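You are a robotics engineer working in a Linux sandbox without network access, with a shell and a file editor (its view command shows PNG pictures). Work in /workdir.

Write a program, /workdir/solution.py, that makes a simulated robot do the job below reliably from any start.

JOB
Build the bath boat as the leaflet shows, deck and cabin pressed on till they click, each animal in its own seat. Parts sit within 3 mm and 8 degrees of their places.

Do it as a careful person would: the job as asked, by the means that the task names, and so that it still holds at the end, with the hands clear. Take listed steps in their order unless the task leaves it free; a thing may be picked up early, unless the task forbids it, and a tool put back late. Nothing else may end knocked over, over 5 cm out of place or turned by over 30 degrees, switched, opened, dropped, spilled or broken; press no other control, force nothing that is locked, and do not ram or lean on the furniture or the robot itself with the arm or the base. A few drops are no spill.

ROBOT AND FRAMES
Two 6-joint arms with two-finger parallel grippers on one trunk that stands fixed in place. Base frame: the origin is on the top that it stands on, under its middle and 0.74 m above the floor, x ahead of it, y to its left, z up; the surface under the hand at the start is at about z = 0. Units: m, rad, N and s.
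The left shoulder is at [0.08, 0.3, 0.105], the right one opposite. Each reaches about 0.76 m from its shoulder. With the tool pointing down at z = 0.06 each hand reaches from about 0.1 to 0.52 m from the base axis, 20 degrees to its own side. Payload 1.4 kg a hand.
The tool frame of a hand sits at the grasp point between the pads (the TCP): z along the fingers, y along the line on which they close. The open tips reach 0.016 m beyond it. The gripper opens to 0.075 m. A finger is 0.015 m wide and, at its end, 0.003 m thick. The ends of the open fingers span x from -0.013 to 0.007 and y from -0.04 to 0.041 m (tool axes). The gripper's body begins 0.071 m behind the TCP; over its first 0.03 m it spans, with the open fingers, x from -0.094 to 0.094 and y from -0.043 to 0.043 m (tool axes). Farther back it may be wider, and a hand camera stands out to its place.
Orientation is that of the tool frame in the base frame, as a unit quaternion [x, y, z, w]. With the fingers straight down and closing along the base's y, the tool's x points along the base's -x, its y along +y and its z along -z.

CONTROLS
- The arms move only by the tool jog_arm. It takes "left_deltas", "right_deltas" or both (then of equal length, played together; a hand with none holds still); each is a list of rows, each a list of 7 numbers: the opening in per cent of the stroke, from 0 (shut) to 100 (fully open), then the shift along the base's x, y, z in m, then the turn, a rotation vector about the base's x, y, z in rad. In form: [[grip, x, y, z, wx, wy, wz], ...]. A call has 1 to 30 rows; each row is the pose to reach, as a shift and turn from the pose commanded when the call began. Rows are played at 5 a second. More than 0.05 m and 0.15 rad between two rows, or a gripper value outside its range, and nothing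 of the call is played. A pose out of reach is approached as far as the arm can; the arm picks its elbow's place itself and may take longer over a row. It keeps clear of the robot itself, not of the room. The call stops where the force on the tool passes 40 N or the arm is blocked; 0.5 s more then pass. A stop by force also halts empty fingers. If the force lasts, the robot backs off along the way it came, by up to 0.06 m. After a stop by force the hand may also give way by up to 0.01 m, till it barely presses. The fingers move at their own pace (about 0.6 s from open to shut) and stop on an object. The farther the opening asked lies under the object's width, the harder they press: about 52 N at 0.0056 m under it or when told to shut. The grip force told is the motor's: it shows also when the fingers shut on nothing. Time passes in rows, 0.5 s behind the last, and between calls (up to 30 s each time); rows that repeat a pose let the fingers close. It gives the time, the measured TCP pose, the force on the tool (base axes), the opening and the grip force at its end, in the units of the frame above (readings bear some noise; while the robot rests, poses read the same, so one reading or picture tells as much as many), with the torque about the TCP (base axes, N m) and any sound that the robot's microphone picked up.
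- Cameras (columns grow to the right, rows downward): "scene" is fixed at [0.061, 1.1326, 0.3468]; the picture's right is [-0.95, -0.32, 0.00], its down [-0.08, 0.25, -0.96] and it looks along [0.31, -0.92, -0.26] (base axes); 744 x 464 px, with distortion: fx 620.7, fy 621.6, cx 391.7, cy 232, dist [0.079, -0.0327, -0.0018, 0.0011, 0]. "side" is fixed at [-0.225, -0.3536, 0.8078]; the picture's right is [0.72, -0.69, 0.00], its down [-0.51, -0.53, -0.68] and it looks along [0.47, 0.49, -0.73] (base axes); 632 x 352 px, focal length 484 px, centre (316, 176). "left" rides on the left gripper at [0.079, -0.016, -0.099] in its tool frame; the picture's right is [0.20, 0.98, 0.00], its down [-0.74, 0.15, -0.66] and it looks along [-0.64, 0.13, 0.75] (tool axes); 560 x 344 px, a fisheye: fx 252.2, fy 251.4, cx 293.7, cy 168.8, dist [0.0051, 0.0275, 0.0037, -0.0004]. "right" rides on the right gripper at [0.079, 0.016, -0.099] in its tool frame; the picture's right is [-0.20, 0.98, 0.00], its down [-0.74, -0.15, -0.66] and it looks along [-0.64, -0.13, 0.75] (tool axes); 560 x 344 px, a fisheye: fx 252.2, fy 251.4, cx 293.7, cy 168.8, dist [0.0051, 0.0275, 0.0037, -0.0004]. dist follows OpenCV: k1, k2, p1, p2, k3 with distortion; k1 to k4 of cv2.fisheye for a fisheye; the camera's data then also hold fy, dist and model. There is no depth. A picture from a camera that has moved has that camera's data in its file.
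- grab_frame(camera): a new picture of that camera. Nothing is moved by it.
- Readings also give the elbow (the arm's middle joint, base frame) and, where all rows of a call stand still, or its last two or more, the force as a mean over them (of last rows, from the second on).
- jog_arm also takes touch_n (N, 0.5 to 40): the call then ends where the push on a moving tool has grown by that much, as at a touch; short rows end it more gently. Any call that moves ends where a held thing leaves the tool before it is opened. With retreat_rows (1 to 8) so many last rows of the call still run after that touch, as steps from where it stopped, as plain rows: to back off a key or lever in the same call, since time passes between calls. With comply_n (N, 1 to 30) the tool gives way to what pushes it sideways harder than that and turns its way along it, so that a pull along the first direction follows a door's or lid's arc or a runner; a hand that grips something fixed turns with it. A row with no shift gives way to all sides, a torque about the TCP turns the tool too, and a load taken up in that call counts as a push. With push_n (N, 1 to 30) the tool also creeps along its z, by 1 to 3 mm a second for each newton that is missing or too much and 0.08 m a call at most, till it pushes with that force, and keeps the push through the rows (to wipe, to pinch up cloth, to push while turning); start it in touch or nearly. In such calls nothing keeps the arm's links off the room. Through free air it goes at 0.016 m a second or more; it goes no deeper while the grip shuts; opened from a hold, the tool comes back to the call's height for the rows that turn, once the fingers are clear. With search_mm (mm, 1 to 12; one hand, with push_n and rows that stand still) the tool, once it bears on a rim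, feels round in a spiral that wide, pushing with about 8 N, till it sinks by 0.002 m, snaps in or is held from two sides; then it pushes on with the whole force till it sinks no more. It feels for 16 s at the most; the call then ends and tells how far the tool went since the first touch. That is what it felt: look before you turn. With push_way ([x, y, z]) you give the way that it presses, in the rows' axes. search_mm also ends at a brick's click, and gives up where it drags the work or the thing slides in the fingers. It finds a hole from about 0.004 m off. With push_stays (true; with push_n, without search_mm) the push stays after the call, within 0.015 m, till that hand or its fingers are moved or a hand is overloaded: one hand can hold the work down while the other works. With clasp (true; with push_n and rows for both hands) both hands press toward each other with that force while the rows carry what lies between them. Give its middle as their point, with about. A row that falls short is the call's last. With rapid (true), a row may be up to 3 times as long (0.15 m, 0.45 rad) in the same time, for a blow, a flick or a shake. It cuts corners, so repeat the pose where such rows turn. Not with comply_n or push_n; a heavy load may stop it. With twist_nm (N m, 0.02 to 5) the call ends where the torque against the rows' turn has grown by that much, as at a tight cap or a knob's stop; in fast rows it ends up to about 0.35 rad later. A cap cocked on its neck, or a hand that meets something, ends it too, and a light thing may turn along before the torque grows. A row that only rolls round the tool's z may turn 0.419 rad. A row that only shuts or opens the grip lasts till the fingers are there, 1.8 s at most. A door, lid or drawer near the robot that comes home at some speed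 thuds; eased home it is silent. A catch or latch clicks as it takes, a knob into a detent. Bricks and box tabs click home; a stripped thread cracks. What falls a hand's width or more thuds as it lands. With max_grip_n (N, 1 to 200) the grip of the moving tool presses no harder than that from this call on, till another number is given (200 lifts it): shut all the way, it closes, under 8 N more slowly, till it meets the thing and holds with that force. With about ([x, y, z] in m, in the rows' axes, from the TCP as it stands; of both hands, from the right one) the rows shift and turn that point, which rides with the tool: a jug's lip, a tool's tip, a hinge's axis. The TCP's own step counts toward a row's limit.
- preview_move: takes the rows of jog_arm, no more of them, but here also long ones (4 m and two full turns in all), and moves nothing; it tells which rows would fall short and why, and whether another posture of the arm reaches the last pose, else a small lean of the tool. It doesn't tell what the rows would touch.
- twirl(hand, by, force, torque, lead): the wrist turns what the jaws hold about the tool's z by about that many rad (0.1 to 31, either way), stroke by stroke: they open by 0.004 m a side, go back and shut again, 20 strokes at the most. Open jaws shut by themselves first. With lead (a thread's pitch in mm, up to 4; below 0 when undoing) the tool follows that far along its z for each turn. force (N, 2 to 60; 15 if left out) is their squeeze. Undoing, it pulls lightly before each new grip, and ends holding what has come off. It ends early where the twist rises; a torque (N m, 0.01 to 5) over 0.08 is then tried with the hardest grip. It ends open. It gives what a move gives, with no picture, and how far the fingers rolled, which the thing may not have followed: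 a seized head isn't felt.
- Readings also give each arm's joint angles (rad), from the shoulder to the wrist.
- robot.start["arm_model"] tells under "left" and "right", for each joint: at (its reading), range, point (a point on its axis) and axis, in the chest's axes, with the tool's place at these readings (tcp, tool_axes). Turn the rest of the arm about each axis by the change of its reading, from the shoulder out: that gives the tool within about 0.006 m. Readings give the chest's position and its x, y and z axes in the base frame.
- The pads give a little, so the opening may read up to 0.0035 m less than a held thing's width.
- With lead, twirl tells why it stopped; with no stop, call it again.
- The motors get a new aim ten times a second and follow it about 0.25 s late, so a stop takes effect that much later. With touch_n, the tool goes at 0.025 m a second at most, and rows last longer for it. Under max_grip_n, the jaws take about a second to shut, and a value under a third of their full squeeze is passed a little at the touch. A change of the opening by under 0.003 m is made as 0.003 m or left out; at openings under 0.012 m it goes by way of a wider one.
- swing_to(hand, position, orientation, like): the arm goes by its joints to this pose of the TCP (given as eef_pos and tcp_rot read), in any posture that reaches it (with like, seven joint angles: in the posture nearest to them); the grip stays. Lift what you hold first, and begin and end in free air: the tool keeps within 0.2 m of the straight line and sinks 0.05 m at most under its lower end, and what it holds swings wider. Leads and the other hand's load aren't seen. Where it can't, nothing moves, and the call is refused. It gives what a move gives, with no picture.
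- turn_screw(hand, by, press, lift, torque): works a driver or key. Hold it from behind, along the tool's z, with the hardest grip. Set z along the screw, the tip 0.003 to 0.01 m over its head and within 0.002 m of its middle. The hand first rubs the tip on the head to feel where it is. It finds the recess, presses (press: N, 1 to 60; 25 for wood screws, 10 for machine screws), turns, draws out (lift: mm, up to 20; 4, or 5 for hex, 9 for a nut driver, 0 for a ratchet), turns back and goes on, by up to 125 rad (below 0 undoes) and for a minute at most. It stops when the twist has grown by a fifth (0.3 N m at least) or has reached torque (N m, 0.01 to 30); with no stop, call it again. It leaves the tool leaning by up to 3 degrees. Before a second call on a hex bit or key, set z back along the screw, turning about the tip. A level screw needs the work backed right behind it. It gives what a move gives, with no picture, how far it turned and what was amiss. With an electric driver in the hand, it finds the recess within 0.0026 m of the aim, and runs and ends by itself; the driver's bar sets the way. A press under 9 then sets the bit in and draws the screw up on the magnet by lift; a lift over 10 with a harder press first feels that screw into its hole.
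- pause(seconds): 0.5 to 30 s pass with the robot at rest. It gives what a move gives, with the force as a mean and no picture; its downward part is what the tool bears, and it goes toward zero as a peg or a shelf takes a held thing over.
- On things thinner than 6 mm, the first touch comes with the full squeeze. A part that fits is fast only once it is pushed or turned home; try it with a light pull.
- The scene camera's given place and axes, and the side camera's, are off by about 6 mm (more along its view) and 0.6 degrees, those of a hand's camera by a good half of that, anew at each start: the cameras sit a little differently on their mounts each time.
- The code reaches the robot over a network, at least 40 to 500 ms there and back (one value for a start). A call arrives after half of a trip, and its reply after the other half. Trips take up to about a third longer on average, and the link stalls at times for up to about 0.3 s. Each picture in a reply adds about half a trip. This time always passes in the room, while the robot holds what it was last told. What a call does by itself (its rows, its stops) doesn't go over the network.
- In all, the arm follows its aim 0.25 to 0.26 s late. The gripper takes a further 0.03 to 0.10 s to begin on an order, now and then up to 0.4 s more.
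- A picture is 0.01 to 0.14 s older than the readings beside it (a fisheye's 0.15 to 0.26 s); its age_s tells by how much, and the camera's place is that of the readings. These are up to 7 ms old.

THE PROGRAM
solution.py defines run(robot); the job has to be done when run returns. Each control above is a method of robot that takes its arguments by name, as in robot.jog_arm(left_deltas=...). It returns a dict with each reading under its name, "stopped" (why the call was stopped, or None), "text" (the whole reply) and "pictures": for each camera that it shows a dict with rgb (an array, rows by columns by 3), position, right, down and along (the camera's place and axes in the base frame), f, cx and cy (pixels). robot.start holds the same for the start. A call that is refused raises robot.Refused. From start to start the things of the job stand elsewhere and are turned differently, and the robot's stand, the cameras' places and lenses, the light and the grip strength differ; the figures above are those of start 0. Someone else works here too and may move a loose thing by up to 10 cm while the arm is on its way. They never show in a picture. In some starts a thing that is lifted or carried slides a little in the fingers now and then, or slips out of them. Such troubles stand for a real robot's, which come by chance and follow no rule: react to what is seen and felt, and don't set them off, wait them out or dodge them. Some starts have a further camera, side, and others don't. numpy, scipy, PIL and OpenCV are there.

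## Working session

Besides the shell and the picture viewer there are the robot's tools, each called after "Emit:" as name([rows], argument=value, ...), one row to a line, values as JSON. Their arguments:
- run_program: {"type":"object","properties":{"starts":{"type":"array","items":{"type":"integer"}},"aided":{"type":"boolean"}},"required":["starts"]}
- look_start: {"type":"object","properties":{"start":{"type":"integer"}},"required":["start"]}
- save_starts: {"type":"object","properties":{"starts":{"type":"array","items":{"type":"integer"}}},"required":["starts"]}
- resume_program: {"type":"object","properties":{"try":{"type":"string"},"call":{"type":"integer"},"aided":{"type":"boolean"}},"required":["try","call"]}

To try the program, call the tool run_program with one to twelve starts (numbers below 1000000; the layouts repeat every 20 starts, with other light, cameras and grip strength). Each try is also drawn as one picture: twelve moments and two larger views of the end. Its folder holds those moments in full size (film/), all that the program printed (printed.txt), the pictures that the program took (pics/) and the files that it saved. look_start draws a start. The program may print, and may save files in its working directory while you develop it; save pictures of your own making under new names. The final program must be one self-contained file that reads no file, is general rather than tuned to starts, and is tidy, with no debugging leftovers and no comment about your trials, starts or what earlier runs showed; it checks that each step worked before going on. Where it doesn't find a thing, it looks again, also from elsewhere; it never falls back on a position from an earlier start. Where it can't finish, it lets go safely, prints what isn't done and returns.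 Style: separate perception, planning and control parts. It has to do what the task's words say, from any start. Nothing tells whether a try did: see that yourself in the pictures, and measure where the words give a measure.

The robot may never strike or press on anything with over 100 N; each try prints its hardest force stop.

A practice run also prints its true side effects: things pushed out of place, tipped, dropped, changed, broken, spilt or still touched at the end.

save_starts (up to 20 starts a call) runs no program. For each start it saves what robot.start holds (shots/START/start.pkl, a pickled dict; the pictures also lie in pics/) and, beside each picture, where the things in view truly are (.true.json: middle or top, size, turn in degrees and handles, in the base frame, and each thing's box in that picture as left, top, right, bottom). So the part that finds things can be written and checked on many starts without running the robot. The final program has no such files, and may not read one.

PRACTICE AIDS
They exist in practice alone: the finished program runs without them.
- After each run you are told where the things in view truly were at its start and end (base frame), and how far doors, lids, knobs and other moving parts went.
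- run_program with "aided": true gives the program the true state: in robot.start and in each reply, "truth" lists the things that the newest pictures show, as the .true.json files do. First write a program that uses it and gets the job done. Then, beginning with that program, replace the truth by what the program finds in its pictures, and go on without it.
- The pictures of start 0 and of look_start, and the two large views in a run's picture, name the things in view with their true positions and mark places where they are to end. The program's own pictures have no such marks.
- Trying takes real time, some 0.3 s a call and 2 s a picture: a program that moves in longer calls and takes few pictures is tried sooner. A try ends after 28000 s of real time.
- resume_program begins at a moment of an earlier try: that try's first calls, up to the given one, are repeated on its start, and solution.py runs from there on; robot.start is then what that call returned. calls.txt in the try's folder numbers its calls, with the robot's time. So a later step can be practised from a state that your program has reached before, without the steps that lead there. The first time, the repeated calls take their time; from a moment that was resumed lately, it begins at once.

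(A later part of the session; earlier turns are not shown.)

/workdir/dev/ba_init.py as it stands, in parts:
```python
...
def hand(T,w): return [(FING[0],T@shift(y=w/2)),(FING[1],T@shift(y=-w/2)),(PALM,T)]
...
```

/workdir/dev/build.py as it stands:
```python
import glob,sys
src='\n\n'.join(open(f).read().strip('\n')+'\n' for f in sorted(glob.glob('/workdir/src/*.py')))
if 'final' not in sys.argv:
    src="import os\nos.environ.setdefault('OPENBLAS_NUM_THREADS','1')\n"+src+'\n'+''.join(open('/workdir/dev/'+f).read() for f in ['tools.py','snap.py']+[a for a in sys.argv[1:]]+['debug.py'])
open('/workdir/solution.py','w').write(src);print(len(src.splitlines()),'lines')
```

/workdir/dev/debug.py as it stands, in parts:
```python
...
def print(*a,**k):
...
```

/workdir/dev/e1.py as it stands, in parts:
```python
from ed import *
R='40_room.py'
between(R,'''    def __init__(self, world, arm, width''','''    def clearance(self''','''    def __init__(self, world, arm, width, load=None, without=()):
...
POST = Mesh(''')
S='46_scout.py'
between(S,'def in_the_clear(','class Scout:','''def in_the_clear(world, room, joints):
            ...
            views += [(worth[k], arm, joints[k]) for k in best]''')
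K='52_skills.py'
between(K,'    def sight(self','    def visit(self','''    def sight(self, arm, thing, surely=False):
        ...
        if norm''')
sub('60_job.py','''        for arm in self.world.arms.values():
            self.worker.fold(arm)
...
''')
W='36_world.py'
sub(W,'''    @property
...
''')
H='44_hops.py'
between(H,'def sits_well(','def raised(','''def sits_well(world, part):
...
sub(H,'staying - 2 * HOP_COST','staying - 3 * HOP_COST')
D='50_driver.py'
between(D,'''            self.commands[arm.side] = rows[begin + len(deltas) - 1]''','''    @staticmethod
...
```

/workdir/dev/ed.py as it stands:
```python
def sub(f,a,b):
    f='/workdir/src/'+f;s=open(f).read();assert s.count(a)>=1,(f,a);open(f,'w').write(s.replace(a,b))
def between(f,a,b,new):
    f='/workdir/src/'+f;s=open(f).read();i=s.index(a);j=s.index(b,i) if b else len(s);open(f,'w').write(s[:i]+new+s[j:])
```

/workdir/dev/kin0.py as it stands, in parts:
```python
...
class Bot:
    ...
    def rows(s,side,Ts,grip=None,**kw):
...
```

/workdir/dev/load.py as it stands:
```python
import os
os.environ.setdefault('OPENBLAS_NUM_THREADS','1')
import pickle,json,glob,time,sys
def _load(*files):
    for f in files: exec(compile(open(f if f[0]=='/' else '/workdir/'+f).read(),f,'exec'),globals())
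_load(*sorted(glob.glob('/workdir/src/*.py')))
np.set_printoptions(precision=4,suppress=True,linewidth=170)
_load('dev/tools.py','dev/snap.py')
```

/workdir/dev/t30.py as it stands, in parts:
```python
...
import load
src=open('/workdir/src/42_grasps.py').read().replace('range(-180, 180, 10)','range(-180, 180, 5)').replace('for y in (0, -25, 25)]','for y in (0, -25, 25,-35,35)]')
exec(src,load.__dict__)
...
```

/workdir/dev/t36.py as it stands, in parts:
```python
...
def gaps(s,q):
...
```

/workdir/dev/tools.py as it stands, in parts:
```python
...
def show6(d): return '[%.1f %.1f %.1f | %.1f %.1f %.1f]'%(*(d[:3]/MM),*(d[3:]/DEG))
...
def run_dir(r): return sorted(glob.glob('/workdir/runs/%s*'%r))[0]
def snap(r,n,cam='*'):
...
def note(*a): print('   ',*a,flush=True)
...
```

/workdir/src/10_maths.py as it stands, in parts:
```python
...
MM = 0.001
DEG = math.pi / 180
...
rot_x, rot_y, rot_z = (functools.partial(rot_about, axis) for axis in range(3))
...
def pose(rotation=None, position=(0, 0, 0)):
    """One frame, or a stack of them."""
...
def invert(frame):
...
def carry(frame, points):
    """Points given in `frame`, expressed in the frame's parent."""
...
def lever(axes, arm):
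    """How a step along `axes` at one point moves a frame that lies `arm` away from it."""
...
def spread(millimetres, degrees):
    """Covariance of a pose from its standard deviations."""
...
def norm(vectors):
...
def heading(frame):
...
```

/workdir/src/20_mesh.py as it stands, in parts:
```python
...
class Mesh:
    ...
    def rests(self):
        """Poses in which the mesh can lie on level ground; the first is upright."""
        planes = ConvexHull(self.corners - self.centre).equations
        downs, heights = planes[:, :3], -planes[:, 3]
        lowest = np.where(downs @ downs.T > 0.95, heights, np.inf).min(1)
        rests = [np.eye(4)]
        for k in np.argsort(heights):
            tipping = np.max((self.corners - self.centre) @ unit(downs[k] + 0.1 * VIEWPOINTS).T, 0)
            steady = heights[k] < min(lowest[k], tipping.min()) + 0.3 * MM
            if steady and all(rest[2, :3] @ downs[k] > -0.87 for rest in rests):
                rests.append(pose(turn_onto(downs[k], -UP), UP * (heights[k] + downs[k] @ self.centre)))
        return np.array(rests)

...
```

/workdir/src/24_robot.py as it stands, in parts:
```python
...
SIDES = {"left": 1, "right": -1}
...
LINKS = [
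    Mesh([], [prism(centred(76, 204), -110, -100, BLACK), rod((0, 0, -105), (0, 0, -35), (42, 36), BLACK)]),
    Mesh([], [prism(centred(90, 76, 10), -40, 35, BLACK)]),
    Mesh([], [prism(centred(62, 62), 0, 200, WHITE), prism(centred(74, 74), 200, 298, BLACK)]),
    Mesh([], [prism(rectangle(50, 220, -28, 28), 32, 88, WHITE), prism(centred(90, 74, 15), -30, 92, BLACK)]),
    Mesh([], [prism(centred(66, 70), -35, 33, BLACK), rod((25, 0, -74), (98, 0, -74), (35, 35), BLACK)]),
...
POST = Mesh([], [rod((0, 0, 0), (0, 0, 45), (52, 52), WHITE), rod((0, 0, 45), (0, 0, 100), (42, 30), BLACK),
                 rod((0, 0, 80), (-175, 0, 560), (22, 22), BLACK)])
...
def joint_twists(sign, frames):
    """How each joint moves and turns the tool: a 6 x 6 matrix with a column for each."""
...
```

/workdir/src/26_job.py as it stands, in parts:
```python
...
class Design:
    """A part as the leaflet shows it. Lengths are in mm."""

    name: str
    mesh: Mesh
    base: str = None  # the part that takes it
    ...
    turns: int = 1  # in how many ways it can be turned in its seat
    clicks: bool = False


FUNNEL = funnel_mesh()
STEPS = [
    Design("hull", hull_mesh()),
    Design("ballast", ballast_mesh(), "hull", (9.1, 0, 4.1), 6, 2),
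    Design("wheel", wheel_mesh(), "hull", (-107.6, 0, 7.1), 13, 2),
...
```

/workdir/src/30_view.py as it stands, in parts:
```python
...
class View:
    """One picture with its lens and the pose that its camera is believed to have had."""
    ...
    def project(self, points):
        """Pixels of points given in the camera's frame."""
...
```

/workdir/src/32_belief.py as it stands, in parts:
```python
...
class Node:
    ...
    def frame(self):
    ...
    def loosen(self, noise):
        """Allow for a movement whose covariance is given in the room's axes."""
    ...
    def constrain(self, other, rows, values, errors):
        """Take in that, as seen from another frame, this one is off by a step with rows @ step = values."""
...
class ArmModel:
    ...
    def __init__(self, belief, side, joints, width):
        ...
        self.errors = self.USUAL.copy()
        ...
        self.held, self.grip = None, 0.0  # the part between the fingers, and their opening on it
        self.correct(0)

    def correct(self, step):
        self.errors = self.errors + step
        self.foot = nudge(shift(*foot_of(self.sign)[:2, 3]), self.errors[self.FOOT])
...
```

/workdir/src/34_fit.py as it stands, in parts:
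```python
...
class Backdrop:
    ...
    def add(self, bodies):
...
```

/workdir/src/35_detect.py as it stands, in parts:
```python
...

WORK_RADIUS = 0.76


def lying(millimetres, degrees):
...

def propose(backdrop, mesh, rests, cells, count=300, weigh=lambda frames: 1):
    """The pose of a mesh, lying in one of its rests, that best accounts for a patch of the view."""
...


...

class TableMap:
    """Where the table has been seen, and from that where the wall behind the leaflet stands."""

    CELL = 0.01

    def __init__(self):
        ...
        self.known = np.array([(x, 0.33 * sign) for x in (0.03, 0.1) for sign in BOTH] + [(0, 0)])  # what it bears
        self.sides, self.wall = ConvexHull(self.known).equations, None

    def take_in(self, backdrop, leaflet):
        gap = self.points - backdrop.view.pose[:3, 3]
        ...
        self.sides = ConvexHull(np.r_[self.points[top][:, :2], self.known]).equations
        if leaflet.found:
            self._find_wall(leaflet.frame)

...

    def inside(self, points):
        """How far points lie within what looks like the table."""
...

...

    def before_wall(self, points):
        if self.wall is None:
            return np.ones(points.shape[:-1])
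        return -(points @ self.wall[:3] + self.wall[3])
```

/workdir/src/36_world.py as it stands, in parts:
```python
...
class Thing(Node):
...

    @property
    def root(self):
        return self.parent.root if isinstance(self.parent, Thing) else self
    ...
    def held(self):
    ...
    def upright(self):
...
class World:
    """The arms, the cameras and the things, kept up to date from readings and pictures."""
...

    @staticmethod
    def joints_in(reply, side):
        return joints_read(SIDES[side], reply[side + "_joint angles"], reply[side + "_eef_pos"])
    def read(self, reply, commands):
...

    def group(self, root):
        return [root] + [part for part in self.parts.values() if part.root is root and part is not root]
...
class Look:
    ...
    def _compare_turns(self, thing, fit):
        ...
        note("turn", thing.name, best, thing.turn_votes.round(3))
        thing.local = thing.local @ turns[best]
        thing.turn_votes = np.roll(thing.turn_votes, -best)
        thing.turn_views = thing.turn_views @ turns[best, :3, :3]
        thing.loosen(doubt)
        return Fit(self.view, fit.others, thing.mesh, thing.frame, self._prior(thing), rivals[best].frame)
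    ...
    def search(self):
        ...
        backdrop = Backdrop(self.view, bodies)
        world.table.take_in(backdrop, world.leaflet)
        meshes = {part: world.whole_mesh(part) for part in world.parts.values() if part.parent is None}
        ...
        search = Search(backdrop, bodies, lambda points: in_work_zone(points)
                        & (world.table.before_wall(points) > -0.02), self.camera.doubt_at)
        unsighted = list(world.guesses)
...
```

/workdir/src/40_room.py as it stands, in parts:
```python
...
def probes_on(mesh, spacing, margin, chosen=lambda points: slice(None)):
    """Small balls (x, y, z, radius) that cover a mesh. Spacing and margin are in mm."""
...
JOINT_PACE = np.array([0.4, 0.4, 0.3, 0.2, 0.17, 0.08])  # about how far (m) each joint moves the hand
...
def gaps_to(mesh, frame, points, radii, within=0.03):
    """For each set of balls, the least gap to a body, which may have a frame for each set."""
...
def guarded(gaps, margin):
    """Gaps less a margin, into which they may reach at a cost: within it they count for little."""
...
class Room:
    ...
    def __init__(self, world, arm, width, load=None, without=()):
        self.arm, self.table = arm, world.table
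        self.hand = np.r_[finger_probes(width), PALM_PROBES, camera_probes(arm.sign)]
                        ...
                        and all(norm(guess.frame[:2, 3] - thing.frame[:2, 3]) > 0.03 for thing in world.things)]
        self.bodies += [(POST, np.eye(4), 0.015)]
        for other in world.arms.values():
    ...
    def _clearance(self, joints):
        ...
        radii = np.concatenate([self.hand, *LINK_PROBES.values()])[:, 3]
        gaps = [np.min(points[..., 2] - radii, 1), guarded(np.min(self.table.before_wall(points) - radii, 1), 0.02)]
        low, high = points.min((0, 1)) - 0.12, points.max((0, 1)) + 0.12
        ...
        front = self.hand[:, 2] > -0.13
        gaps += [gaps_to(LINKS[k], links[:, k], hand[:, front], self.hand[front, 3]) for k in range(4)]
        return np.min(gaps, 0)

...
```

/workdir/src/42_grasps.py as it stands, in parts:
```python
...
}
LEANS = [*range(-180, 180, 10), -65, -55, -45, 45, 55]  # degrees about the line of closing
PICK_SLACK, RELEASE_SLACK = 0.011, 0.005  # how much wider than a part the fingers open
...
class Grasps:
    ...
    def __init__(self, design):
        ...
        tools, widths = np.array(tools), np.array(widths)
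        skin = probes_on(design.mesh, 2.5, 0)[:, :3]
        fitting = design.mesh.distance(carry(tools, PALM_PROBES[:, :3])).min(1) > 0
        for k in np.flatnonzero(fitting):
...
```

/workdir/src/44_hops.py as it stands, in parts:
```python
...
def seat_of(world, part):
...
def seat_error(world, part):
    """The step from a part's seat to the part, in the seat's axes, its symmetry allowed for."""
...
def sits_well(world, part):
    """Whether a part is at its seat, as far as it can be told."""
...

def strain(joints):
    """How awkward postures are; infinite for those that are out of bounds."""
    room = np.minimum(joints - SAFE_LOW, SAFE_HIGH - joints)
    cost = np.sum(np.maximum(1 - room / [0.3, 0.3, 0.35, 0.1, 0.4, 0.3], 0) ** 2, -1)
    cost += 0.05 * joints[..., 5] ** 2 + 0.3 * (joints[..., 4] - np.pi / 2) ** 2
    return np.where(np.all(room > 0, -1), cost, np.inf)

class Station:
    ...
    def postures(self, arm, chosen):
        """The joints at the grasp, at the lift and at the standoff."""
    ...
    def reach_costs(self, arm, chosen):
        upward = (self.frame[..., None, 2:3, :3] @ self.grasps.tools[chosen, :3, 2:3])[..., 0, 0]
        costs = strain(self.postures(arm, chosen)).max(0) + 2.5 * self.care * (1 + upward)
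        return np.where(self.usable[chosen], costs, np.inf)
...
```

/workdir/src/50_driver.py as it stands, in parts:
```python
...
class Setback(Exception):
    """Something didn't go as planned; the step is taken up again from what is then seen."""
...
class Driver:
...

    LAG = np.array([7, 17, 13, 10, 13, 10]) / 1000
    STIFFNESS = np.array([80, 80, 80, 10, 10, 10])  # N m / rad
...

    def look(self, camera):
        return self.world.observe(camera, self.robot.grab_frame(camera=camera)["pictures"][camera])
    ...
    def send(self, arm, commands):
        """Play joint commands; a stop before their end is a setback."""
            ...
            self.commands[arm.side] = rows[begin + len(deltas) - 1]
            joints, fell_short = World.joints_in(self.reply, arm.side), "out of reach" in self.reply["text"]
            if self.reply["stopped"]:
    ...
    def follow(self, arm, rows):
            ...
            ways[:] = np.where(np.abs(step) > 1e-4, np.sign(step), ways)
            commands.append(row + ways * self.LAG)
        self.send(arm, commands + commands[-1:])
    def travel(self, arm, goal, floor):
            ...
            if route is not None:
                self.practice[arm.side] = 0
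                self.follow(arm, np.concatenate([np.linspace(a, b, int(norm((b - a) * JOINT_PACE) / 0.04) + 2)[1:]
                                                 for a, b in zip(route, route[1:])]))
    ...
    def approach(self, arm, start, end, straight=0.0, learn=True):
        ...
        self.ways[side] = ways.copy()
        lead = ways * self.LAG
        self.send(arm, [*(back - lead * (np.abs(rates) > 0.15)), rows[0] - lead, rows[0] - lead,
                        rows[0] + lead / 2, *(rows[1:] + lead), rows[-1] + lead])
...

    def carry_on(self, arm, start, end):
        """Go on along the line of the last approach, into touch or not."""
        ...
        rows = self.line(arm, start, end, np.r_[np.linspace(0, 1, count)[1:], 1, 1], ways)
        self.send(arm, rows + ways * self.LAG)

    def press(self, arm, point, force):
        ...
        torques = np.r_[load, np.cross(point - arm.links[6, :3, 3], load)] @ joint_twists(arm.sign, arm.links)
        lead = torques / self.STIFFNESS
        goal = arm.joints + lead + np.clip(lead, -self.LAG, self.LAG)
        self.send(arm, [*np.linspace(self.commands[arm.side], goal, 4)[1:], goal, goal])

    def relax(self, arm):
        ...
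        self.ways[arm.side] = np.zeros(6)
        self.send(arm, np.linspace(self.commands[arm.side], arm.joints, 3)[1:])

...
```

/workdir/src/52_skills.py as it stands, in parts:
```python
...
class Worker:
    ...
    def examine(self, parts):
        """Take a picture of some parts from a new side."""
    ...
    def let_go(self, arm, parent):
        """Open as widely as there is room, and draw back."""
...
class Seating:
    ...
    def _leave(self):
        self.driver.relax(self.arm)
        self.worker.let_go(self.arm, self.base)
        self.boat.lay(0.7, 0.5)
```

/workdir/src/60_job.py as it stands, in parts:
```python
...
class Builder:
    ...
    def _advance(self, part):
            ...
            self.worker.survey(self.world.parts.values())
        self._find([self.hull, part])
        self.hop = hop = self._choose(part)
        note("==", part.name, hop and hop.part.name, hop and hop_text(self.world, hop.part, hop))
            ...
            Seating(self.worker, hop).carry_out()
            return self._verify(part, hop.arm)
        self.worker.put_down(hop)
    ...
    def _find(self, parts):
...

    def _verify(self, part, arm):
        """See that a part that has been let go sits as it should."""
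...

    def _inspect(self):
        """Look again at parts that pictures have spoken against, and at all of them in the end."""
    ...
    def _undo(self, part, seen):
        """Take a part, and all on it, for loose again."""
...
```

```bash
cd /workdir/dev; cat > e2.py <<'E'
from ed import *
# wall
between('35_detect.py','class TableMap:','    CELL','''class TableMap:
    """Where the table has been seen."""

''')
sub('35_detect.py','        self.sides, self.wall = ConvexHull(self.known).equations, None','        self.sides = ConvexHull(self.known).equations')
sub('35_detect.py','def take_in(self, backdrop, leaflet):','def take_in(self, backdrop):')
between('35_detect.py','        if leaflet.found:\n            self._find_wall','    def inside','\n')
between('35_detect.py','\n    def before_wall',None,'')
sub('35_detect.py','WORK_RADIUS = 0.76\n','WORK_RADIUS = 0.76\nWALL_GAP = 0.135  # from the middle of the leaflet to the wall that it stands before\n')
sub('36_world.py','''    def group(self, root):''','''    def before_wall(self, points):
        """How far points lie on this side of the wall behind the leaflet."""
        if not self.leaflet.found:
            return np.ones(points.shape[:-1])
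        return WALL_GAP - (points - self.leaflet.frame[:3, 3]) @ rot_z(heading(self.leaflet.frame))[:, 0]

    def group(self, root):''')
sub('36_world.py','world.table.take_in(backdrop, world.leaflet)','world.table.take_in(backdrop)')
sub('36_world.py','world.table.before_wall','world.before_wall')
sub('46_scout.py','world.table.before_wall','world.before_wall')
sub('40_room.py','self.arm, self.table = arm, world.table','self.arm, self.world = arm, world')
sub('40_room.py','self.table.before_wall','self.world.before_wall')
# self keep-out
sub('40_room.py','''        gaps += [gaps_to(LINKS[k], links[:, k], hand[:, front], self.hand[front, 3]) for k in range(4)]
''','''        for k, margin in enumerate((0.025, 0.025, 0.02, 0)):
            gaps.append(guarded(gaps_to(LINKS[k], links[:, k], hand[:, front], self.hand[front, 3], 0.03 + margin), margin))
''')
sub('40_room.py','self.bodies += [(POST, np.eye(4), 0.015)]','self.bodies += [(POST, np.eye(4), 0.022)]')
sub('32_belief.py','''        self.correct(0)

    def correct(self, step):
        self.errors''','''        self.balks = np.zeros((0, 6))  # postures beyond which it would not go
        self.correct(0)

    def correct(self, step):
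        self.errors''')
sub('44_hops.py','''def strain(joints):
    """How awkward postures are; infinite for those that are out of bounds."""
''','''def strain(joints, balks=()):
    """How awkward postures are, the more so near one that an arm balked at; infinite out of bounds."""
''')
sub('44_hops.py','''    return np.where(np.all(room > 0, -1), cost, np.inf)''','''    cost += sum(4 * np.exp(-(norm((joints - balk) * JOINT_PACE) / 0.08) ** 2) for balk in balks)
    return np.where(np.all(room > 0, -1), cost, np.inf)''')
sub('44_hops.py','strain(self.postures(arm, chosen)).max(0)','strain(self.postures(arm, chosen), arm.balks).max(0)')
sub('32_belief.py',"self.balks = np.zeros((0, 6))","self.balks = []")
# driver
between('50_driver.py','    LAG = np','    def look','''    FRICTION = np.array([5.4, 7.6, 11.5, 1, 3.5, 9.3]) / 1000  # how far a joint trails its command
    LOAD_FRICTION = np.array([0, 1.36, 0, 6.5, 6.2, 0]) / 1000  # and how much more for each N m on it
    SAG = np.array([0, -2, -1.7, -8.5, 7.5, 0]) / 1000  # how far it trails whichever way it runs
    STIFFNESS = np.array([80, 80, 80, 10, 10, 10])  # N m / rad
    RUN_UP = np.array([9, 20, 18, 18, 12, 9]) / 1000  # how far a joint must run to stop as expected

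    def __init__(self, robot, world):
        self.robot, self.world = robot, world
        self.commands = {side: arm.joints for side, arm in world.arms.items()}
        self.grips = dict.fromkeys(SIDES, 100.0)
        self.ways = {side: np.zeros(6) for side in SIDES}  # the way in which each joint is driven
        self.runs = {side: np.ones(6) for side in SIDES}  # the same in the last approach
        self.sags = dict.fromkeys(SIDES, self.SAG)  # as learnt in this posture
        self.practice = dict.fromkeys(SIDES, 0)  # from how many approaches
        self.reply, self.heard = robot.start, ""

    def friction(self, arm):
        return self.FRICTION + self.LOAD_FRICTION * np.abs(arm.torques)

    def lead(self, arm, ways):
        """How far ahead of its goal each joint is commanded when it runs a given way."""
        return self.sags[arm.side] + ways * self.friction(arm)

''')
between('50_driver.py','            joints, fell_short =','    @staticmethod\n    def _steps','''            self._take_reply(arm)

    def _take_reply(self, arm):
        """Keep track of what the arms are commanded to, also where a move didn't run to its end."""
        joints, asked = World.joints_in(self.reply, arm.side), self.commands[arm.side]
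        if self.reply["stopped"]:
            self.commands = {side: World.joints_in(self.reply, side) for side in SIDES}
        elif "out of reach" in self.reply["text"]:
            self.commands[arm.side] = np.clip(asked, joints + self.lead(arm, -1), joints + self.lead(arm, 1))
        self.world.read(self.reply, self.commands)
        if arm.held and arm.width < arm.grip - 3 * MM:
            raise Setback(f"the {arm.held.name} has slipped out")
        if self.reply["stopped"]:
            raise Setback(f"the {arm.side} arm was stopped")
        if np.abs(asked - self.commands[arm.side]).max() > 0.02:
            arm.balks.append(joints)
            raise Setback(f"the {arm.side} arm fell short", 0.5)

''')
sub('50_driver.py','commands.append(row + ways * self.LAG)','commands.append(row + self.lead(arm, ways))')
sub('50_driver.py','                self.practice[arm.side] = 0\n','                self.sags[arm.side], self.practice[arm.side] = self.SAG, 0\n')
between('50_driver.py','        lead = ways * self.LAG\n','    def carry_on','''        self.send(arm, [*(back + self.lead(arm, -ways * (np.abs(rates) > 0.15))),
                        *(rows[0] + self.lead(arm, share * ways) for share in (-1, -1, 0.5)),
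                        *(np.r_[rows[1:], rows[-1:]] + self.lead(arm, ways))])
        if learn:
            self.practice[side] += 1
            overrun = np.clip(arm.joints - rows[-1], -0.02, 0.02)
            note("overrun", (overrun * 1000).round(), ways, show6(joint_twists(arm.sign, arm.links) @ overrun))
            chance = np.clip(overrun, -0.006, 0.006) * min(1 - 1 / (1 + self.practice[side]), 0.65)
            self.sags[side] = self.sags[side] - overrun + chance

''')
sub('50_driver.py','self.send(arm, rows + ways * self.LAG)','self.send(arm, rows + self.lead(arm, ways))')
sub('50_driver.py','''        lead = torques / self.STIFFNESS
        goal = arm.joints + lead + np.clip(lead, -self.LAG, self.LAG)
''','''        bend = torques / self.STIFFNESS
        goal = arm.joints + bend + self.lead(arm, np.clip(bend / self.friction(arm), -1, 1))
''')
sub('50_driver.py','np.linspace(self.commands[arm.side], arm.joints, 3)[1:]','np.linspace(self.commands[arm.side], arm.joints + self.lead(arm, 0), 3)[1:]')
# canonical frame
sub('52_skills.py','''        self.worker.let_go(self.arm, self.base)
''','''        self.worker.let_go(self.arm, self.base)
        self.part.rename_turn(invert(self.turn))
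''')
sub('36_world.py','''    @property
    def root(self):''','''    def rename_turn(self, turn):
        """Take it that the thing is turned about its own upright axis from where it was believed."""
        self.local, self.turn_views = self.local @ turn, self.turn_views @ turn[:3, :3]

    @property
    def root(self):''')
sub('36_world.py','''        thing.local = thing.local @ turns[best]
        thing.turn_votes = np.roll(thing.turn_votes, -best)
        thing.turn_views = thing.turn_views @ turns[best, :3, :3]
''','''        thing.rename_turn(turns[best])
        thing.turn_votes = np.roll(thing.turn_votes, -best)
''')
# rests
sub('20_mesh.py','"""Poses in which the mesh can lie on level ground; the first is upright."""','"""Poses in which the mesh can stand upright (the first) or lie on its side on level ground."""')
sub('20_mesh.py','if steady and all(rest','if steady and downs[k, 2] < 0.7 and all(rest')
sub('35_detect.py','def propose(backdrop, mesh, rests, cells, count=300, weigh=lambda frames: 1):','''def likelihood(frames):
    """A thing is rather upright than on its side."""
    return np.where(frames[..., 2, 2] > 0.97, 1, 0.85)


def propose(backdrop, mesh, rests, cells, count=300, weigh=likelihood):''')
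E
PYTHONPATH=. python3 e2.py; grep -n "LAG\|\.wall" ../src/*.py *.py | grep -v "^e2\|^e1"; cat tools.py | head -80; sed -n '/def mast_mesh/,/^def /p' ../src/22_shapes.py
```

```text
t15.py:6:print(part_errors(w,T),show6(difference(w.leaflet.frame,T['leaflet'])),w.table.wall)
t28.py:12:                wall=w.table.wall;w.table.wall=None;s+=' wall:%d'%np.isfinite(st.costs(arm)).sum();w.table.wall=wall
t29.py:26:    w=true_world(11);print(w.table.wall);detail(w,w.parts['hood'],w.arms['right']);print();detail(w,w.parts['hood'],w.arms['left'])
t32.py:5:    print(n,'leaflet',(invert(T['leaflet'])@L)[:2,3].round(3),round(heading(L)/DEG),'wall',w.table.wall.round(2),'foot',w.arms['right'].foot[:2,3])
t34.py:5:    print(n,q.round(2),'elbow',lk[3,:3,3].round(3),'wrist',lk[4,:3,3].round(3),'tool',lk[6,:3,3].round(3),'wall',w.table.wall.round(2),(invert(T['leaflet'])@w.leaflet.frame)[:2,3].round(3),round(heading(w.leaflet.frame)/DEG));print('   ',gap_list(w,a,q),'in leaflet frame',carry(invert(T['leaflet']),lk[4,:3,3]).round(3))
t36.py:6:w.table.wall=None
tools.py:53:        n=T['leaflet'][:3,0];w.table.wall=np.r_[n,-n@T['leaflet'][:3,3]-.11]
x1.py:12:                c=np.r_[np.repeat(rows[:1]-ways*d.LAG,dwell,0),rows[:1]+ways*d.LAG*.5,rows[1:]+ways*d.LAG,rows[-1:]+ways*d.LAG]
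x1.py:15:                d.send(arm,r2+ways*d.LAG);B.append(arm.joints-r2[-1]-a)
TRUE_NAME={'hull':'boat hull','ballast':'ballast weight','wheel':'paddle wheel','deck':'boat deck','hood':'wheel hood','cabin':'boat cabin','roof':'cabin roof','aft funnel':'boat funnel','fore funnel':'boat funnel','mast':'flag mast','lifebuoy':'toy lifebuoy','lion':'toy lion','giraffe':'toy giraffe','fox':'toy fox','leaflet':'boat leaflet'}
TRUE_OFF={'mast':-8.5,'lion':1,'fox':4,'giraffe':3}
def true_frame(name,t):
    R=rot_z(np.radians(t['yaw']+(90 if name=='leaflet' else 0)))
    return pose(R,np.array([*t['centre'][:2],t['centre'][2]-t['size'][2]/2])-R[:,0]*TRUE_OFF.get(name,0)*MM)
def true_frames(things):
    out={};things=list(things)
    for n,tn in TRUE_NAME.items():
        for t in things:
            if t['name']==tn: out[n]=true_frame(n,t);things.remove(t);break
    return out
def shot_truth(i):
    T={}
    for f in glob.glob(f'/workdir/shots/{i}/pics/*.true.json'):
        for t in json.load(open(f))['things']: T[(t['name'],tuple(t['centre']))]=t
    out=true_frames([t for k,t in sorted(T.items())])
    for f in out.values(): f[2,3]=0
    return out
def shot_start(i): return pickle.load(open(f'/workdir/shots/{i}/start.pkl','rb'))
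def canvas(v,scale=1):
    im=np.clip(255*(v.colour*np.array([112,130,146])/190.)**.8,0,255).astype(np.uint8)[:,:,::-1]
    return cv2.resize(im,None,fx=scale,fy=scale,interpolation=cv2.INTER_CUBIC)
def overlay(v,bodies,idx=None,scale=3):
    im=canvas(v,scale)
    for i in (range(len(bodies)) if idx is None else idx):
        e=Edges(v,bodies,i,2,most=3000);r,w,_,_=e.pull(invert(v.pose)@bodies[i][1],.8)
        for u,ww in zip(e.pixels,w/e.weights): cv2.circle(im,tuple(((u+.5)*scale*16-8).round().astype(int)),10,(0,255,0) if ww>.3 else (255,0,255),-1,cv2.LINE_AA,4)
    return im
def tile(ims,cols):
    ims=list(ims)
    while len(ims)%cols: ims.append(ims[0]*0)
    return np.vstack([np.hstack(ims[k:k+cols]) for k in range(0,len(ims),cols)])
def show6(d): return '[%.1f %.1f %.1f | %.1f %.1f %.1f]'%(*(d[:3]/MM),*(d[3:]/DEG))
def part_errors(w,T,names=None):
    out=[]
    for n,p in w.parts.items():
        if names and n not in names: continue
        if not p.root.found: out.append(n+':--');continue
        c=[k for k in T if k.split()[-1]==n.split()[-1]]
        if not c: continue
        f=p.frame;k=min(c,key=lambda k:norm(T[k][:2,3]-f[:2,3]));tu=p.design.turns
        d=(f[:3,3]-T[k][:3,3])/MM;a=wrap((heading(f)-heading(T[k]))*tu)/tu/DEG if tu else 0
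        out.append('%s(%.0f,%.0f;%.0f)'%(n.split()[-1][:4],d[0],d[1],a))
    return ' '.join(out)
def true_world(i):
    s=shot_start(i);w=World(s);T=shot_truth(i)
    for n,f in T.items():
        t=w.leaflet if n=='leaflet' else w.parts[n];t.put(None,f,lying(1,1));t.found=True
    pts=np.array([f[:2,3] for n,f in T.items()]+[(0.06,.3),(0.06,-.3),(0,0)])
    pts=(pts[:,None]+rot_z(np.arange(8)*np.pi/4)[:,:2,0]*.08).reshape(-1,2)
    w.table.sides=ConvexHull(pts).equations
    if 'leaflet' in T:
        n=T['leaflet'][:3,0];w.table.wall=np.r_[n,-n@T['leaflet'][:3,3]-.11]
    return w
def hop_text(w,p,h):
    if h is None: return 'NONE'
    g=grasps_of(p.design);t=p.frame@g.tools[h.pick]
    return '%s w%.0f tilt%.0f r%.2f c%.1f%s'%(h.arm.side[0],g.widths[h.pick]/MM,np.degrees(np.arccos(-t[2,2])),norm(t[:2,3]-h.arm.foot[:2,3]),h.cost,'' if h.site is None else ' via(%.2f,%.2f)'%tuple(h.site[:2,3]))
def run_dir(r): return sorted(glob.glob('/workdir/runs/%s*'%r))[0]
def snap(r,n,cam='*'):
    from PIL import Image
    f=sorted(glob.glob(run_dir(r)+'/snap/%03d_%s.pkl'%(n,cam)))[0];w,name,pic,truth=snap_loads(open(f,'rb').read())
    w.table.points=TableMap().points;pic['rgb']=np.array(Image.open(pic_file(r,n,name)).convert('RGB'));return w,name,pic,truth
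def snaps(r): return sorted({int(os.path.basename(f).split('_')[0]) for f in glob.glob(run_dir(r)+'/snap/*.pkl')})
def crop_at(im,uv,size):
    x,y=np.clip((np.array(uv)-size/2).astype(int),0,[im.shape[1]-size,im.shape[0]-size]);return im[y:y+size,x:x+size].copy()
def pic_file(r,n,name):
    if n==0: return run_dir(r)+'/pics/000_%s.png'%name
    fs=sorted(glob.glob(run_dir(r)+'/pics/*.png'),key=lambda f:int(os.path.basename(f).split('_')[0]))
    ns=[k for k in snaps(r) if k];return fs[len(fs)-len(ns)+ns.index(n)]
def note(*a): print('   ',*a,flush=True)
def gap_list(w,arm,q,room=None,n=4):
    room=room or Room.as_it_is(w,arm);names={id(t.mesh):t.name for t in w.things};out=[]
    links=arm.links_at(q[None]);hand=carry(links[:,6],room.hand[:,:3]);sets={'hand':(hand,room.hand[:,3])}
    for j,pr in LINK_PROBES.items(): sets['L%d'%j]=(carry(links[:,j],pr[:,:3]),pr[:,3])
    for sn,(pts,rad) in sets.items():
        for mesh,frame,margin in room.bodies: out.append((gaps_to(mesh,frame,pts,rad,0.08)[0],sn,names.get(id(mesh),'robot'),margin))
        out.append((np.min(w.table.before_wall(pts)-rad),sn,'wall',0.02))
    front=room.hand[:,2]>-0.13
    for j in range(4): out.append((gaps_to(LINKS[j],links[:,j],hand[:,front],room.hand[front,3],.08)[0],'hand','self%d'%j,0))
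def mast_mesh():
    return Mesh([lathe([(8.8, 0), (8.8, 13.5), (3.4, 18.4), (3.4, 66)], YELLOW),
                 ball((0, 0, 67.9), 4.5, YELLOW, 12),
                 upended(prism([(0, 46.9), (0, 64.9), (-24.8, 55.8)], -0.7, 0.7, PURPLE))])


def lifebuoy_mesh():
```

```bash
cd /workdir/dev; cat > e3.py <<'E'
from ed import *
sub('52_skills.py','''        self.worker.let_go(self.arm, self.base)
        self.part.rename_turn(invert(self.turn))
''','''        self.part.rename_turn(invert(self.turn))
        self.worker.let_go(self.arm, self.base)
''')
between('60_job.py','    def _verify(self','    def _inspect','''    def _verify(self, part, look=None):
        """See that a part that has been let go sits as it should; a figure, from two sides."""
        figure = part.design.turns == 1 and not part.design.clicks
        for attempt in range(4):
            seen = look is not None and part in look.fits
            note("seated", seen, show6(seat_error(self.world, part)))
            if seen and sits_well(self.world, part) and attempt >= figure:
                axes = lever(seat_of(self.world, part)[:3, :3].T, np.zeros(3))[:5]
                part.constrain(part.parent, axes, -seat_error(self.world, part)[:5], [0.7 * MM] * 3 + [0.7 * DEG] * 2)
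                return self.done.add(part)
            if attempt < 3:
                part.loosen(spread(0.5, (1, 1, 4)) if seen and attempt < figure else spread(1.5, 3))
                look = self.worker.examine([part])
        self._undo(part, seen)
        raise Setback(f"the {part.name} doesn't sit right", 0)

''')
sub('60_job.py','return self._verify(part, hop.arm)','return self._verify(part, self.worker.look(hop.arm))')
sub('60_job.py','''        self._find([self.hull, part])
''','''        self._find([self.hull] + [part] * (not part.seated))
        if part.seated:
            return self._verify(part)
''')
E
PYTHONPATH=. python3 e3.py; sed -i 's/w.table.before_wall/w.before_wall/; /w.table.wall=np.r_/d; /^    if .leaflet. in T:$/d' tools.py; ls v | head -50; ls ../runs/00[0-4]*/pics | head -60
```

```text
a.png
b.png
c.png
scene0.png
scene10.png
side0.png
side10.png
../runs/002_start0/pics:
000_left.json
000_left.png
000_right.json
000_right.png
000_scene.json
000_scene.png
000_side.json
000_side.png
002_left.json
002_left.png
004_left.json
004_left.png
007_left.json
007_left.png
009_left.json
009_left.png
011_left.json
011_left.png
013_left.json
013_left.png
016_left.json
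016_left.png
018_left.json
018_left.png
020_left.json
020_left.png
022_left.json
022_left.png

../runs/003_start13/pics:
000_left.json
000_left.png
000_right.json
000_right.png
000_scene.json
000_scene.png
000_side.json
000_side.png
003_left.json
003_left.png
006_left.json
006_left.png
008_left.json
008_left.png
010_left.json
010_left.png
012_left.json
012_left.png
015_left.json
015_left.png
017_left.json
017_left.png

../runs/004_start13/pics:
000_left.json
000_left.png
000_right.json
000_right.png
000_scene.json
```

```bash
cd /workdir/dev; sed -n '/def leaflet_mesh/,$p' ../src/22_shapes.py; cat > t39.py <<'E'
from load import *
import re
best=[]
for r in ('018_start25','018_start26','018_start27','018_start21','018_start31'):
    ns=[int(m[1]) for l in open(run_dir(r)+'/notes.txt') if (m:=re.match(r'\s*#(\d+) [lr] .*lea[3-9]',l))]
    for n in ns[::3]:
        w,name,pic,_=snap(r,n);c=w.cameras[name];v=View(pic);v.pose=c.frame
        P=carry(invert(c.frame)@w.leaflet.frame,w.leaflet.mesh.corners);uv=v.project(P)
        if (P[:,2]>0).all(): best.append((cv2.contourArea(cv2.convexHull(np.clip(uv,0,[560,344]).astype(np.float32))),r,n))
best.sort(reverse=True);print(best[:5])
ims=[cv2.resize(snap(r,n)[2]['rgb'][:,:,::-1],None,fx=2,fy=2,interpolation=cv2.INTER_CUBIC) for _,r,n in best[:2]]
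cv2.imwrite('v/a.png',np.vstack(ims))
E
python3 t39.py
```

```text
def leaflet_mesh():
    """The leaflet faces -x; it leans back on a stand."""
    board = [(-96.5, 0), (-93, 0), (59.5, 263), (56, 265)]
    return Mesh([upended(prism(board, -210, 210, PRINT))], spacing=6,
                vague=[upended(prism([(-90, 0), (96.5, 0), (96.5, 3), (-90, 3)], -210, 210, WHITE)),
                       upended(prism([(-90, 0), (50, 0), (0, 155)], -150, 150, WHITE))])


[(77687.55746685877, '018_start26', 362), (57064.82997391035, '018_start31', 92), (55366.700107510434, '018_start21', 35), (55318.750111290865, '018_start31', 98), (54400.47174305723, '018_start27', 106)]
```

View /workdir/dev/v/a.png

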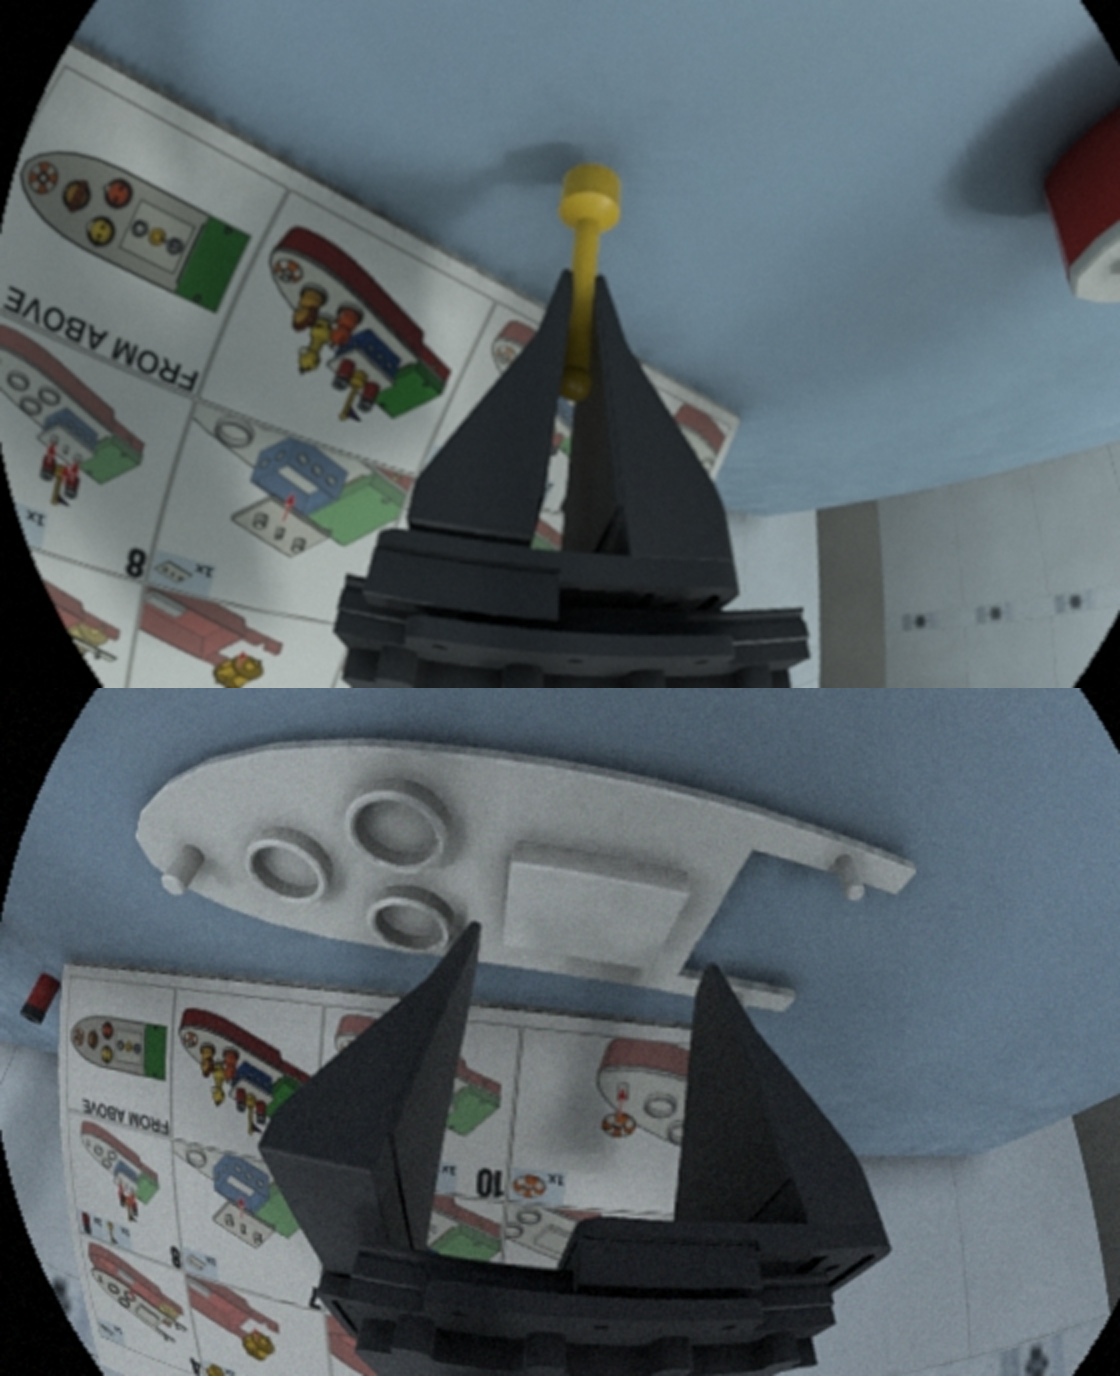

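```bash
cd /workdir/dev; cat > e4.py <<'E'
from ed import *
sub('26_job.py','''    clicks: bool = False
''','''    clicks: bool = False

    @property
    def figure(self):
        """Whether it has to face one way in a round seat that doesn't guide it."""
        return self.turns == 1 and self.base is not None and not self.clicks
''')
sub('60_job.py','figure = part.design.turns == 1 and not part.design.clicks','figure = part.design.figure')
sub('42_grasps.py','''        skin = probes_on(design.mesh, 2.5, 0)[:, :3]
''','''        slews = np.array([-14, 0, 14] if design.figure else [0]) * DEG
        skin = carry(pose(rot_z(slews)), probes_on(design.mesh, 2.5, 0)[:, :3]).reshape(-1, 3)
''')
E
PYTHONPATH=. python3 e4.py; python3 build.py; (python3 t22.py 0 1 2 3 4 5 6 7 8 9 > t22a.out 2>&1 &  python3 t22.py 10 11 12 13 14 15 16 17 18 19 > t22b.out 2>&1; wait); cat t22a.out t22b.out
```

```text
3196 lines
0 hul:l24/0.2(19s) bal:l17/0.8 whe:l42/0.2 dec:l39/1.9 hoo:r52/0.3 cab:r48/0.3 roo:l54/0.8 fun:l18/0.1 fun:l18/0.1 mas:l7/3.3 lif:l32/0.1 lio:r24/7.1>r24/2.8 gir:l24/3.8>r24/1.6 fox:l24/2.4
1 hul:- bal:r17/1.5 whe:r42/0.4 dec:r39/0.6 hoo:r52/0.3 cab:r48/0.2 roo:r68/1.4 fun:r18/0.3 fun:r18/4.5 mas:l18/3.2>l7/0.8 lif:r32/0.2 lio:r24/14.1>l24/12.4>l24/12.4>l24/12.4>l24/12.4>l24/12.4 gir:r24/3.9>r24/1.6 fox:r24/0.7
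2 hul:l24/0.1 bal:r17/2.3 whe:l42/1.2 dec:l52/5.4>l52/1.0 hoo:r52/0.3 cab:r48/0.3 roo:l54/1.2 fun:l18/0.9 fun:r18/0.1 mas:l7/1.4 lif:l32/0.1 lio:l24/6.8>r24/4.4 gir:r24/4.1>r24/2.0 fox:l24/2.5
3 hul:- bal:l17/0.3 whe:l42/0.1 dec:l52/4.6 hoo:l52/0.3 cab:l48/0.1 roo:l54/0.9 fun:l18/0.1 fun:l18/1.0 mas:l7/1.3 lif:l32/0.6 lio:NONE gir:r24/2.6>l24/0.5 fox:l24/3.5
4 hul:l24/0.2 bal:l17/0.3 whe:l12/4.6>l42/0.1 dec:l31/5.7>l39/0.1 hoo:l52/0.2 cab:l48/0.1 roo:l54/0.8 fun:l18/0.4 fun:l18/0.1 mas:l18/3.3>r7/1.3 lif:l32/0.3 lio:l24/8.5>l24/4.0 gir:l24/3.0>l24/0.7 fox:l24/2.7
5 hul:l50/0.5 bal:l17/0.4 whe:l42/0.0 dec:l52/1.4 hoo:l52/1.5 cab:l48/0.1 roo:l54/0.8 fun:l18/0.1 fun:l18/0.1 mas:r18/2.7>l7/0.7 lif:l32/0.2 lio:l24/5.3>l24/2.5 gir:l24/0.9 fox:l24/4.4
6 hul:l24/0.1 bal:l17/1.0 whe:l42/1.5 dec:l31/5.9>l52/0.7 hoo:l52/0.4 cab:l48/0.1 roo:l68/1.4 fun:l18/1.3 fun:l18/1.0 mas:l7/0.7 lif:l32/0.2 lio:r24/12.2>r24/11.5>r24/11.5>r24/11.5>r24/11.5>r24/11.5 gir:r24/4.5>l24/2.0 fox:r24/4.4>l24/0.7
7 hul:l24/0.2 bal:l17/0.4 whe:l42/0.0 dec:l52/2.9 hoo:l52/0.7 cab:r48/2.5>l48/0.0 roo:l54/1.2 fun:l18/0.6 fun:l18/0.1 mas:l7/1.0 lif:l32/0.1 lio:r24/5.2>l24/2.6 gir:l24/4.1>l24/0.3 fox:r24/3.8>l24/0.6
8 hul:- bal:l17/0.4 whe:l42/0.1 dec:l39/1.1 hoo:l52/0.3 cab:l60/2.5 roo:l10/4.5 fun:l18/0.4 fun:l18/0.5 mas:l7/2.3 lif:l32/0.1 lio:r24/7.6>r24/2.8 gir:l24/0.5 fox:l24/1.9
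9 hul:l24/1.1 bal:l17/5.6>l17/0.2 whe:r12/5.0>l42/0.1 dec:r31/6.5>l52/0.6 hoo:r52/2.6>l52/0.3 cab:l48/0.1 roo:l10/6.3>l54/0.7 fun:l18/1.5 fun:l18/1.8 mas:l7/0.4 lif:l32/0.9 lio:r24/6.7>l24/2.6 gir:r24/5.1>l24/1.5 fox:l24/2.4
10 hul:r24/0.0(16s) bal:r17/0.8 whe:r42/0.1 dec:r39/0.0 hoo:r52/0.8 cab:r48/0.1 roo:r68/1.5 fun:r18/0.1 fun:r18/0.1 mas:r7/3.6>r7/0.5 lif:r32/0.3 lio:r24/5.2>r24/2.6 gir:r24/4.0>r24/1.6 fox:r24/2.5
11 hul:- bal:l43/0.5 whe:l42/3.4 dec:l52/1.5 hoo:r52/5.9>l52/0.2 cab:l48/0.1 roo:l68/1.2 fun:l18/1.9 fun:l18/0.1 mas:r18/6.3>l7/1.5 lif:l32/0.1 lio:r24/7.4>l24/2.8 gir:r24/4.1>l24/0.3 fox:l24/2.8
12 hul:- bal:l17/0.3 whe:l42/0.3 dec:l52/4.6>l52/0.7 hoo:r52/2.9>l52/0.7 cab:l48/1.2 roo:l68/2.5 fun:l18/0.5 fun:l18/0.5 mas:l7/1.5 lif:l32/0.1 lio:r24/8.1>r24/2.8 gir:l24/11.8>l24/11.8>r24/11.8>r24/11.8>r24/11.8>r24/11.8 fox:r24/4.0
13 hul:l24/0.1 bal:l17/0.3 whe:l42/0.1 dec:l39/0.9 hoo:l52/2.2 cab:l48/0.0 roo:l54/0.8 fun:l18/0.1 fun:l18/0.1 mas:l7/0.8 lif:l32/0.1 lio:r24/14.3>l24/6.7>l24/2.5 gir:l24/2.5>l24/0.5 fox:l24/1.6
14 hul:- bal:l17/0.3 whe:l42/0.3 dec:l39/0.1 hoo:l52/0.2 cab:r48/2.3>l48/0.1 roo:l54/0.8 fun:l18/0.1 fun:r18/3.3 mas:r18/3.6>l7/1.6 lif:l32/0.1 lio:NONE gir:r24/2.7>l24/0.3 fox:l24/0.9
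15 hul:l24/0.1 bal:l17/2.3 whe:l42/0.3 dec:l52/1.1 hoo:l52/0.4 cab:r48/2.4>l48/0.1 roo:l54/0.8 fun:l18/0.1 fun:l18/0.1 mas:r18/3.6>l7/1.6 lif:l32/0.2 lio:r24/5.7>l24/3.2 gir:l24/2.4>l24/0.3 fox:r24/3.1>l24/0.6
16 hul:l24/0.1 bal:l17/0.3 whe:l42/0.2 dec:l39/4.5 hoo:l52/1.6 cab:l48/0.4 roo:l10/4.4 fun:l18/0.1 fun:r18/2.4>l18/0.1 mas:r18/3.5>l7/1.1 lif:l32/0.6 lio:[giraffe]l24/2.0>NONE gir:NONE fox:l24/4.3>l24/0.6
17 hul:l24/0.1 bal:[hood]l52/2.4(9s)>[giraffe]l24/2.2>NONE whe:l42/0.6 dec:l31/5.6>l52/0.9 hoo:l52/0.2 cab:r48/0.1 roo:l54/1.2 fun:r18/0.1 fun:r18/0.1 mas:l18/2.9>l7/0.7 lif:l32/0.1 lio:NONE gir:l24/2.6>l24/0.5 fox:r24/4.4
18 hul:- bal:l17/0.3 whe:l42/0.1 dec:l39/0.1 hoo:r52/2.5>l52/0.3 cab:r48/2.3>l48/0.1 roo:l54/0.8(9s) fun:l18/0.1 fun:l18/0.1 mas:l7/2.0 lif:l32/0.1 lio:l24/9.6>l24/2.9 gir:r24/2.4>l24/0.3 fox:l24/2.1
19 hul:l24/0.1 bal:r17/0.3 whe:l42/0.6 dec:l39/0.2 hoo:l52/2.0 cab:r48/0.1 roo:l54/0.9 fun:l18/0.1 fun:r18/0.5 mas:l7/1.3 lif:l32/1.1 lio:r24/8.3>l24/4.1 gir:l24/5.2>l24/1.9 fox:r24/1.9
```

```bash
cd /workdir/dev; cat > e4.py <<'E'
from ed import *
sub('42_grasps.py','''        slews = np.array([-14, 0, 14] if design.figure else [0]) * DEG
''','''        slews = np.array(SLEWS.get(design.name, [0])) * DEG
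''')
sub('42_grasps.py','''LEANS = [''','''SLEWS = {"mast": (-14, 0, 14)}  # a flag needs room on both sides: a touch would turn its mast
LEANS = [''')
E
PYTHONPATH=. python3 e4.py; cat t29.py; python3 t22.py 17 16
```

```text
from load import *
import load;load.note=lambda *a:0
def detail(w,p,arm):
    st=Station(w,p,p.frame);g=st.grasps;al=np.arange(len(g.tools));rc=st.reach_costs(arm,al)
    ok=np.flatnonzero(np.isfinite(rc));rows=[]
    names={id(t.mesh):t.name for t in w.things}
    for k in ok:
        po=st.postures(arm,np.array([k]))[:,0]
        room=st._room(arm,min(g.widths[k]+PICK_SLACK,STROKE))
        out=[]
        for q,nm in zip(po,'gls'):
            links=arm.links_at(q[None]);hand=carry(links[:,6],room.hand[:,:3])
            sets={'hand':(hand,room.hand[:,3])}
            for j,pr in LINK_PROBES.items(): sets['L%d'%j]=(carry(links[:,j],pr[:,:3]),pr[:,3])
            for sn,(pts,rad) in sets.items():
                for mesh,frame,margin in room.bodies:
                    out.append((gaps_to(mesh,frame,pts,rad,0.06)[0],nm,sn,names.get(id(mesh),'robot'),margin))
                out.append((np.min(w.table.before_wall(pts)-rad),nm,sn,'wall',0.02))
            front=room.hand[:,2]>-0.13
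            for j in range(4): out.append((gaps_to(LINKS[j],links[:,j],hand[:,front],room.hand[front,3])[0],nm,'hand','self%d'%j,0))
        out.sort(key=lambda o:guarded(o[0],o[4]))
        rows.append((guarded(out[0][0],out[0][4]),g.kinds[k],round(rc[k],1),po[0].round(2),['%.0f %s %s %s'%(o[0]*1000,*o[1:4]) for o in out[:3]]))
    for r in sorted(rows,key=lambda r:-r[0])[:8]: print(*r[1:])
if __name__=='__main__':
    w=true_world(1);detail(w,w.parts['fore funnel'],w.arms['right'])
    w=true_world(11);print(w.table.wall);detail(w,w.parts['hood'],w.arms['right']);print();detail(w,w.parts['hood'],w.arms['left'])
17 hul:l24/0.3(16s) bal:[giraffe]r24/2.1(12s)>[hood]l52/2.4>NONE whe:l42/0.6 dec:l31/5.7(10s)>l39/0.3 hoo:l52/0.2 cab:r48/0.1 roo:l54/1.2 fun:r18/0.1(9s) fun:r18/0.1 mas:l7/0.5 lif:l32/0.3 lio:l24/2.0 gir:r24/1.8 fox:r24/1.8
16 hul:l24/0.1 bal:l17/0.3 whe:l42/0.2 dec:l39/4.5 hoo:l52/1.6 cab:l48/0.4 roo:l10/4.4 fun:l18/0.1 fun:r18/2.4>l18/0.1 mas:r18/3.3>l7/0.9 lif:l32/0.6 lio:l24/0.3 gir:l24/0.7 fox:l24/2.8>l24/0.2
```

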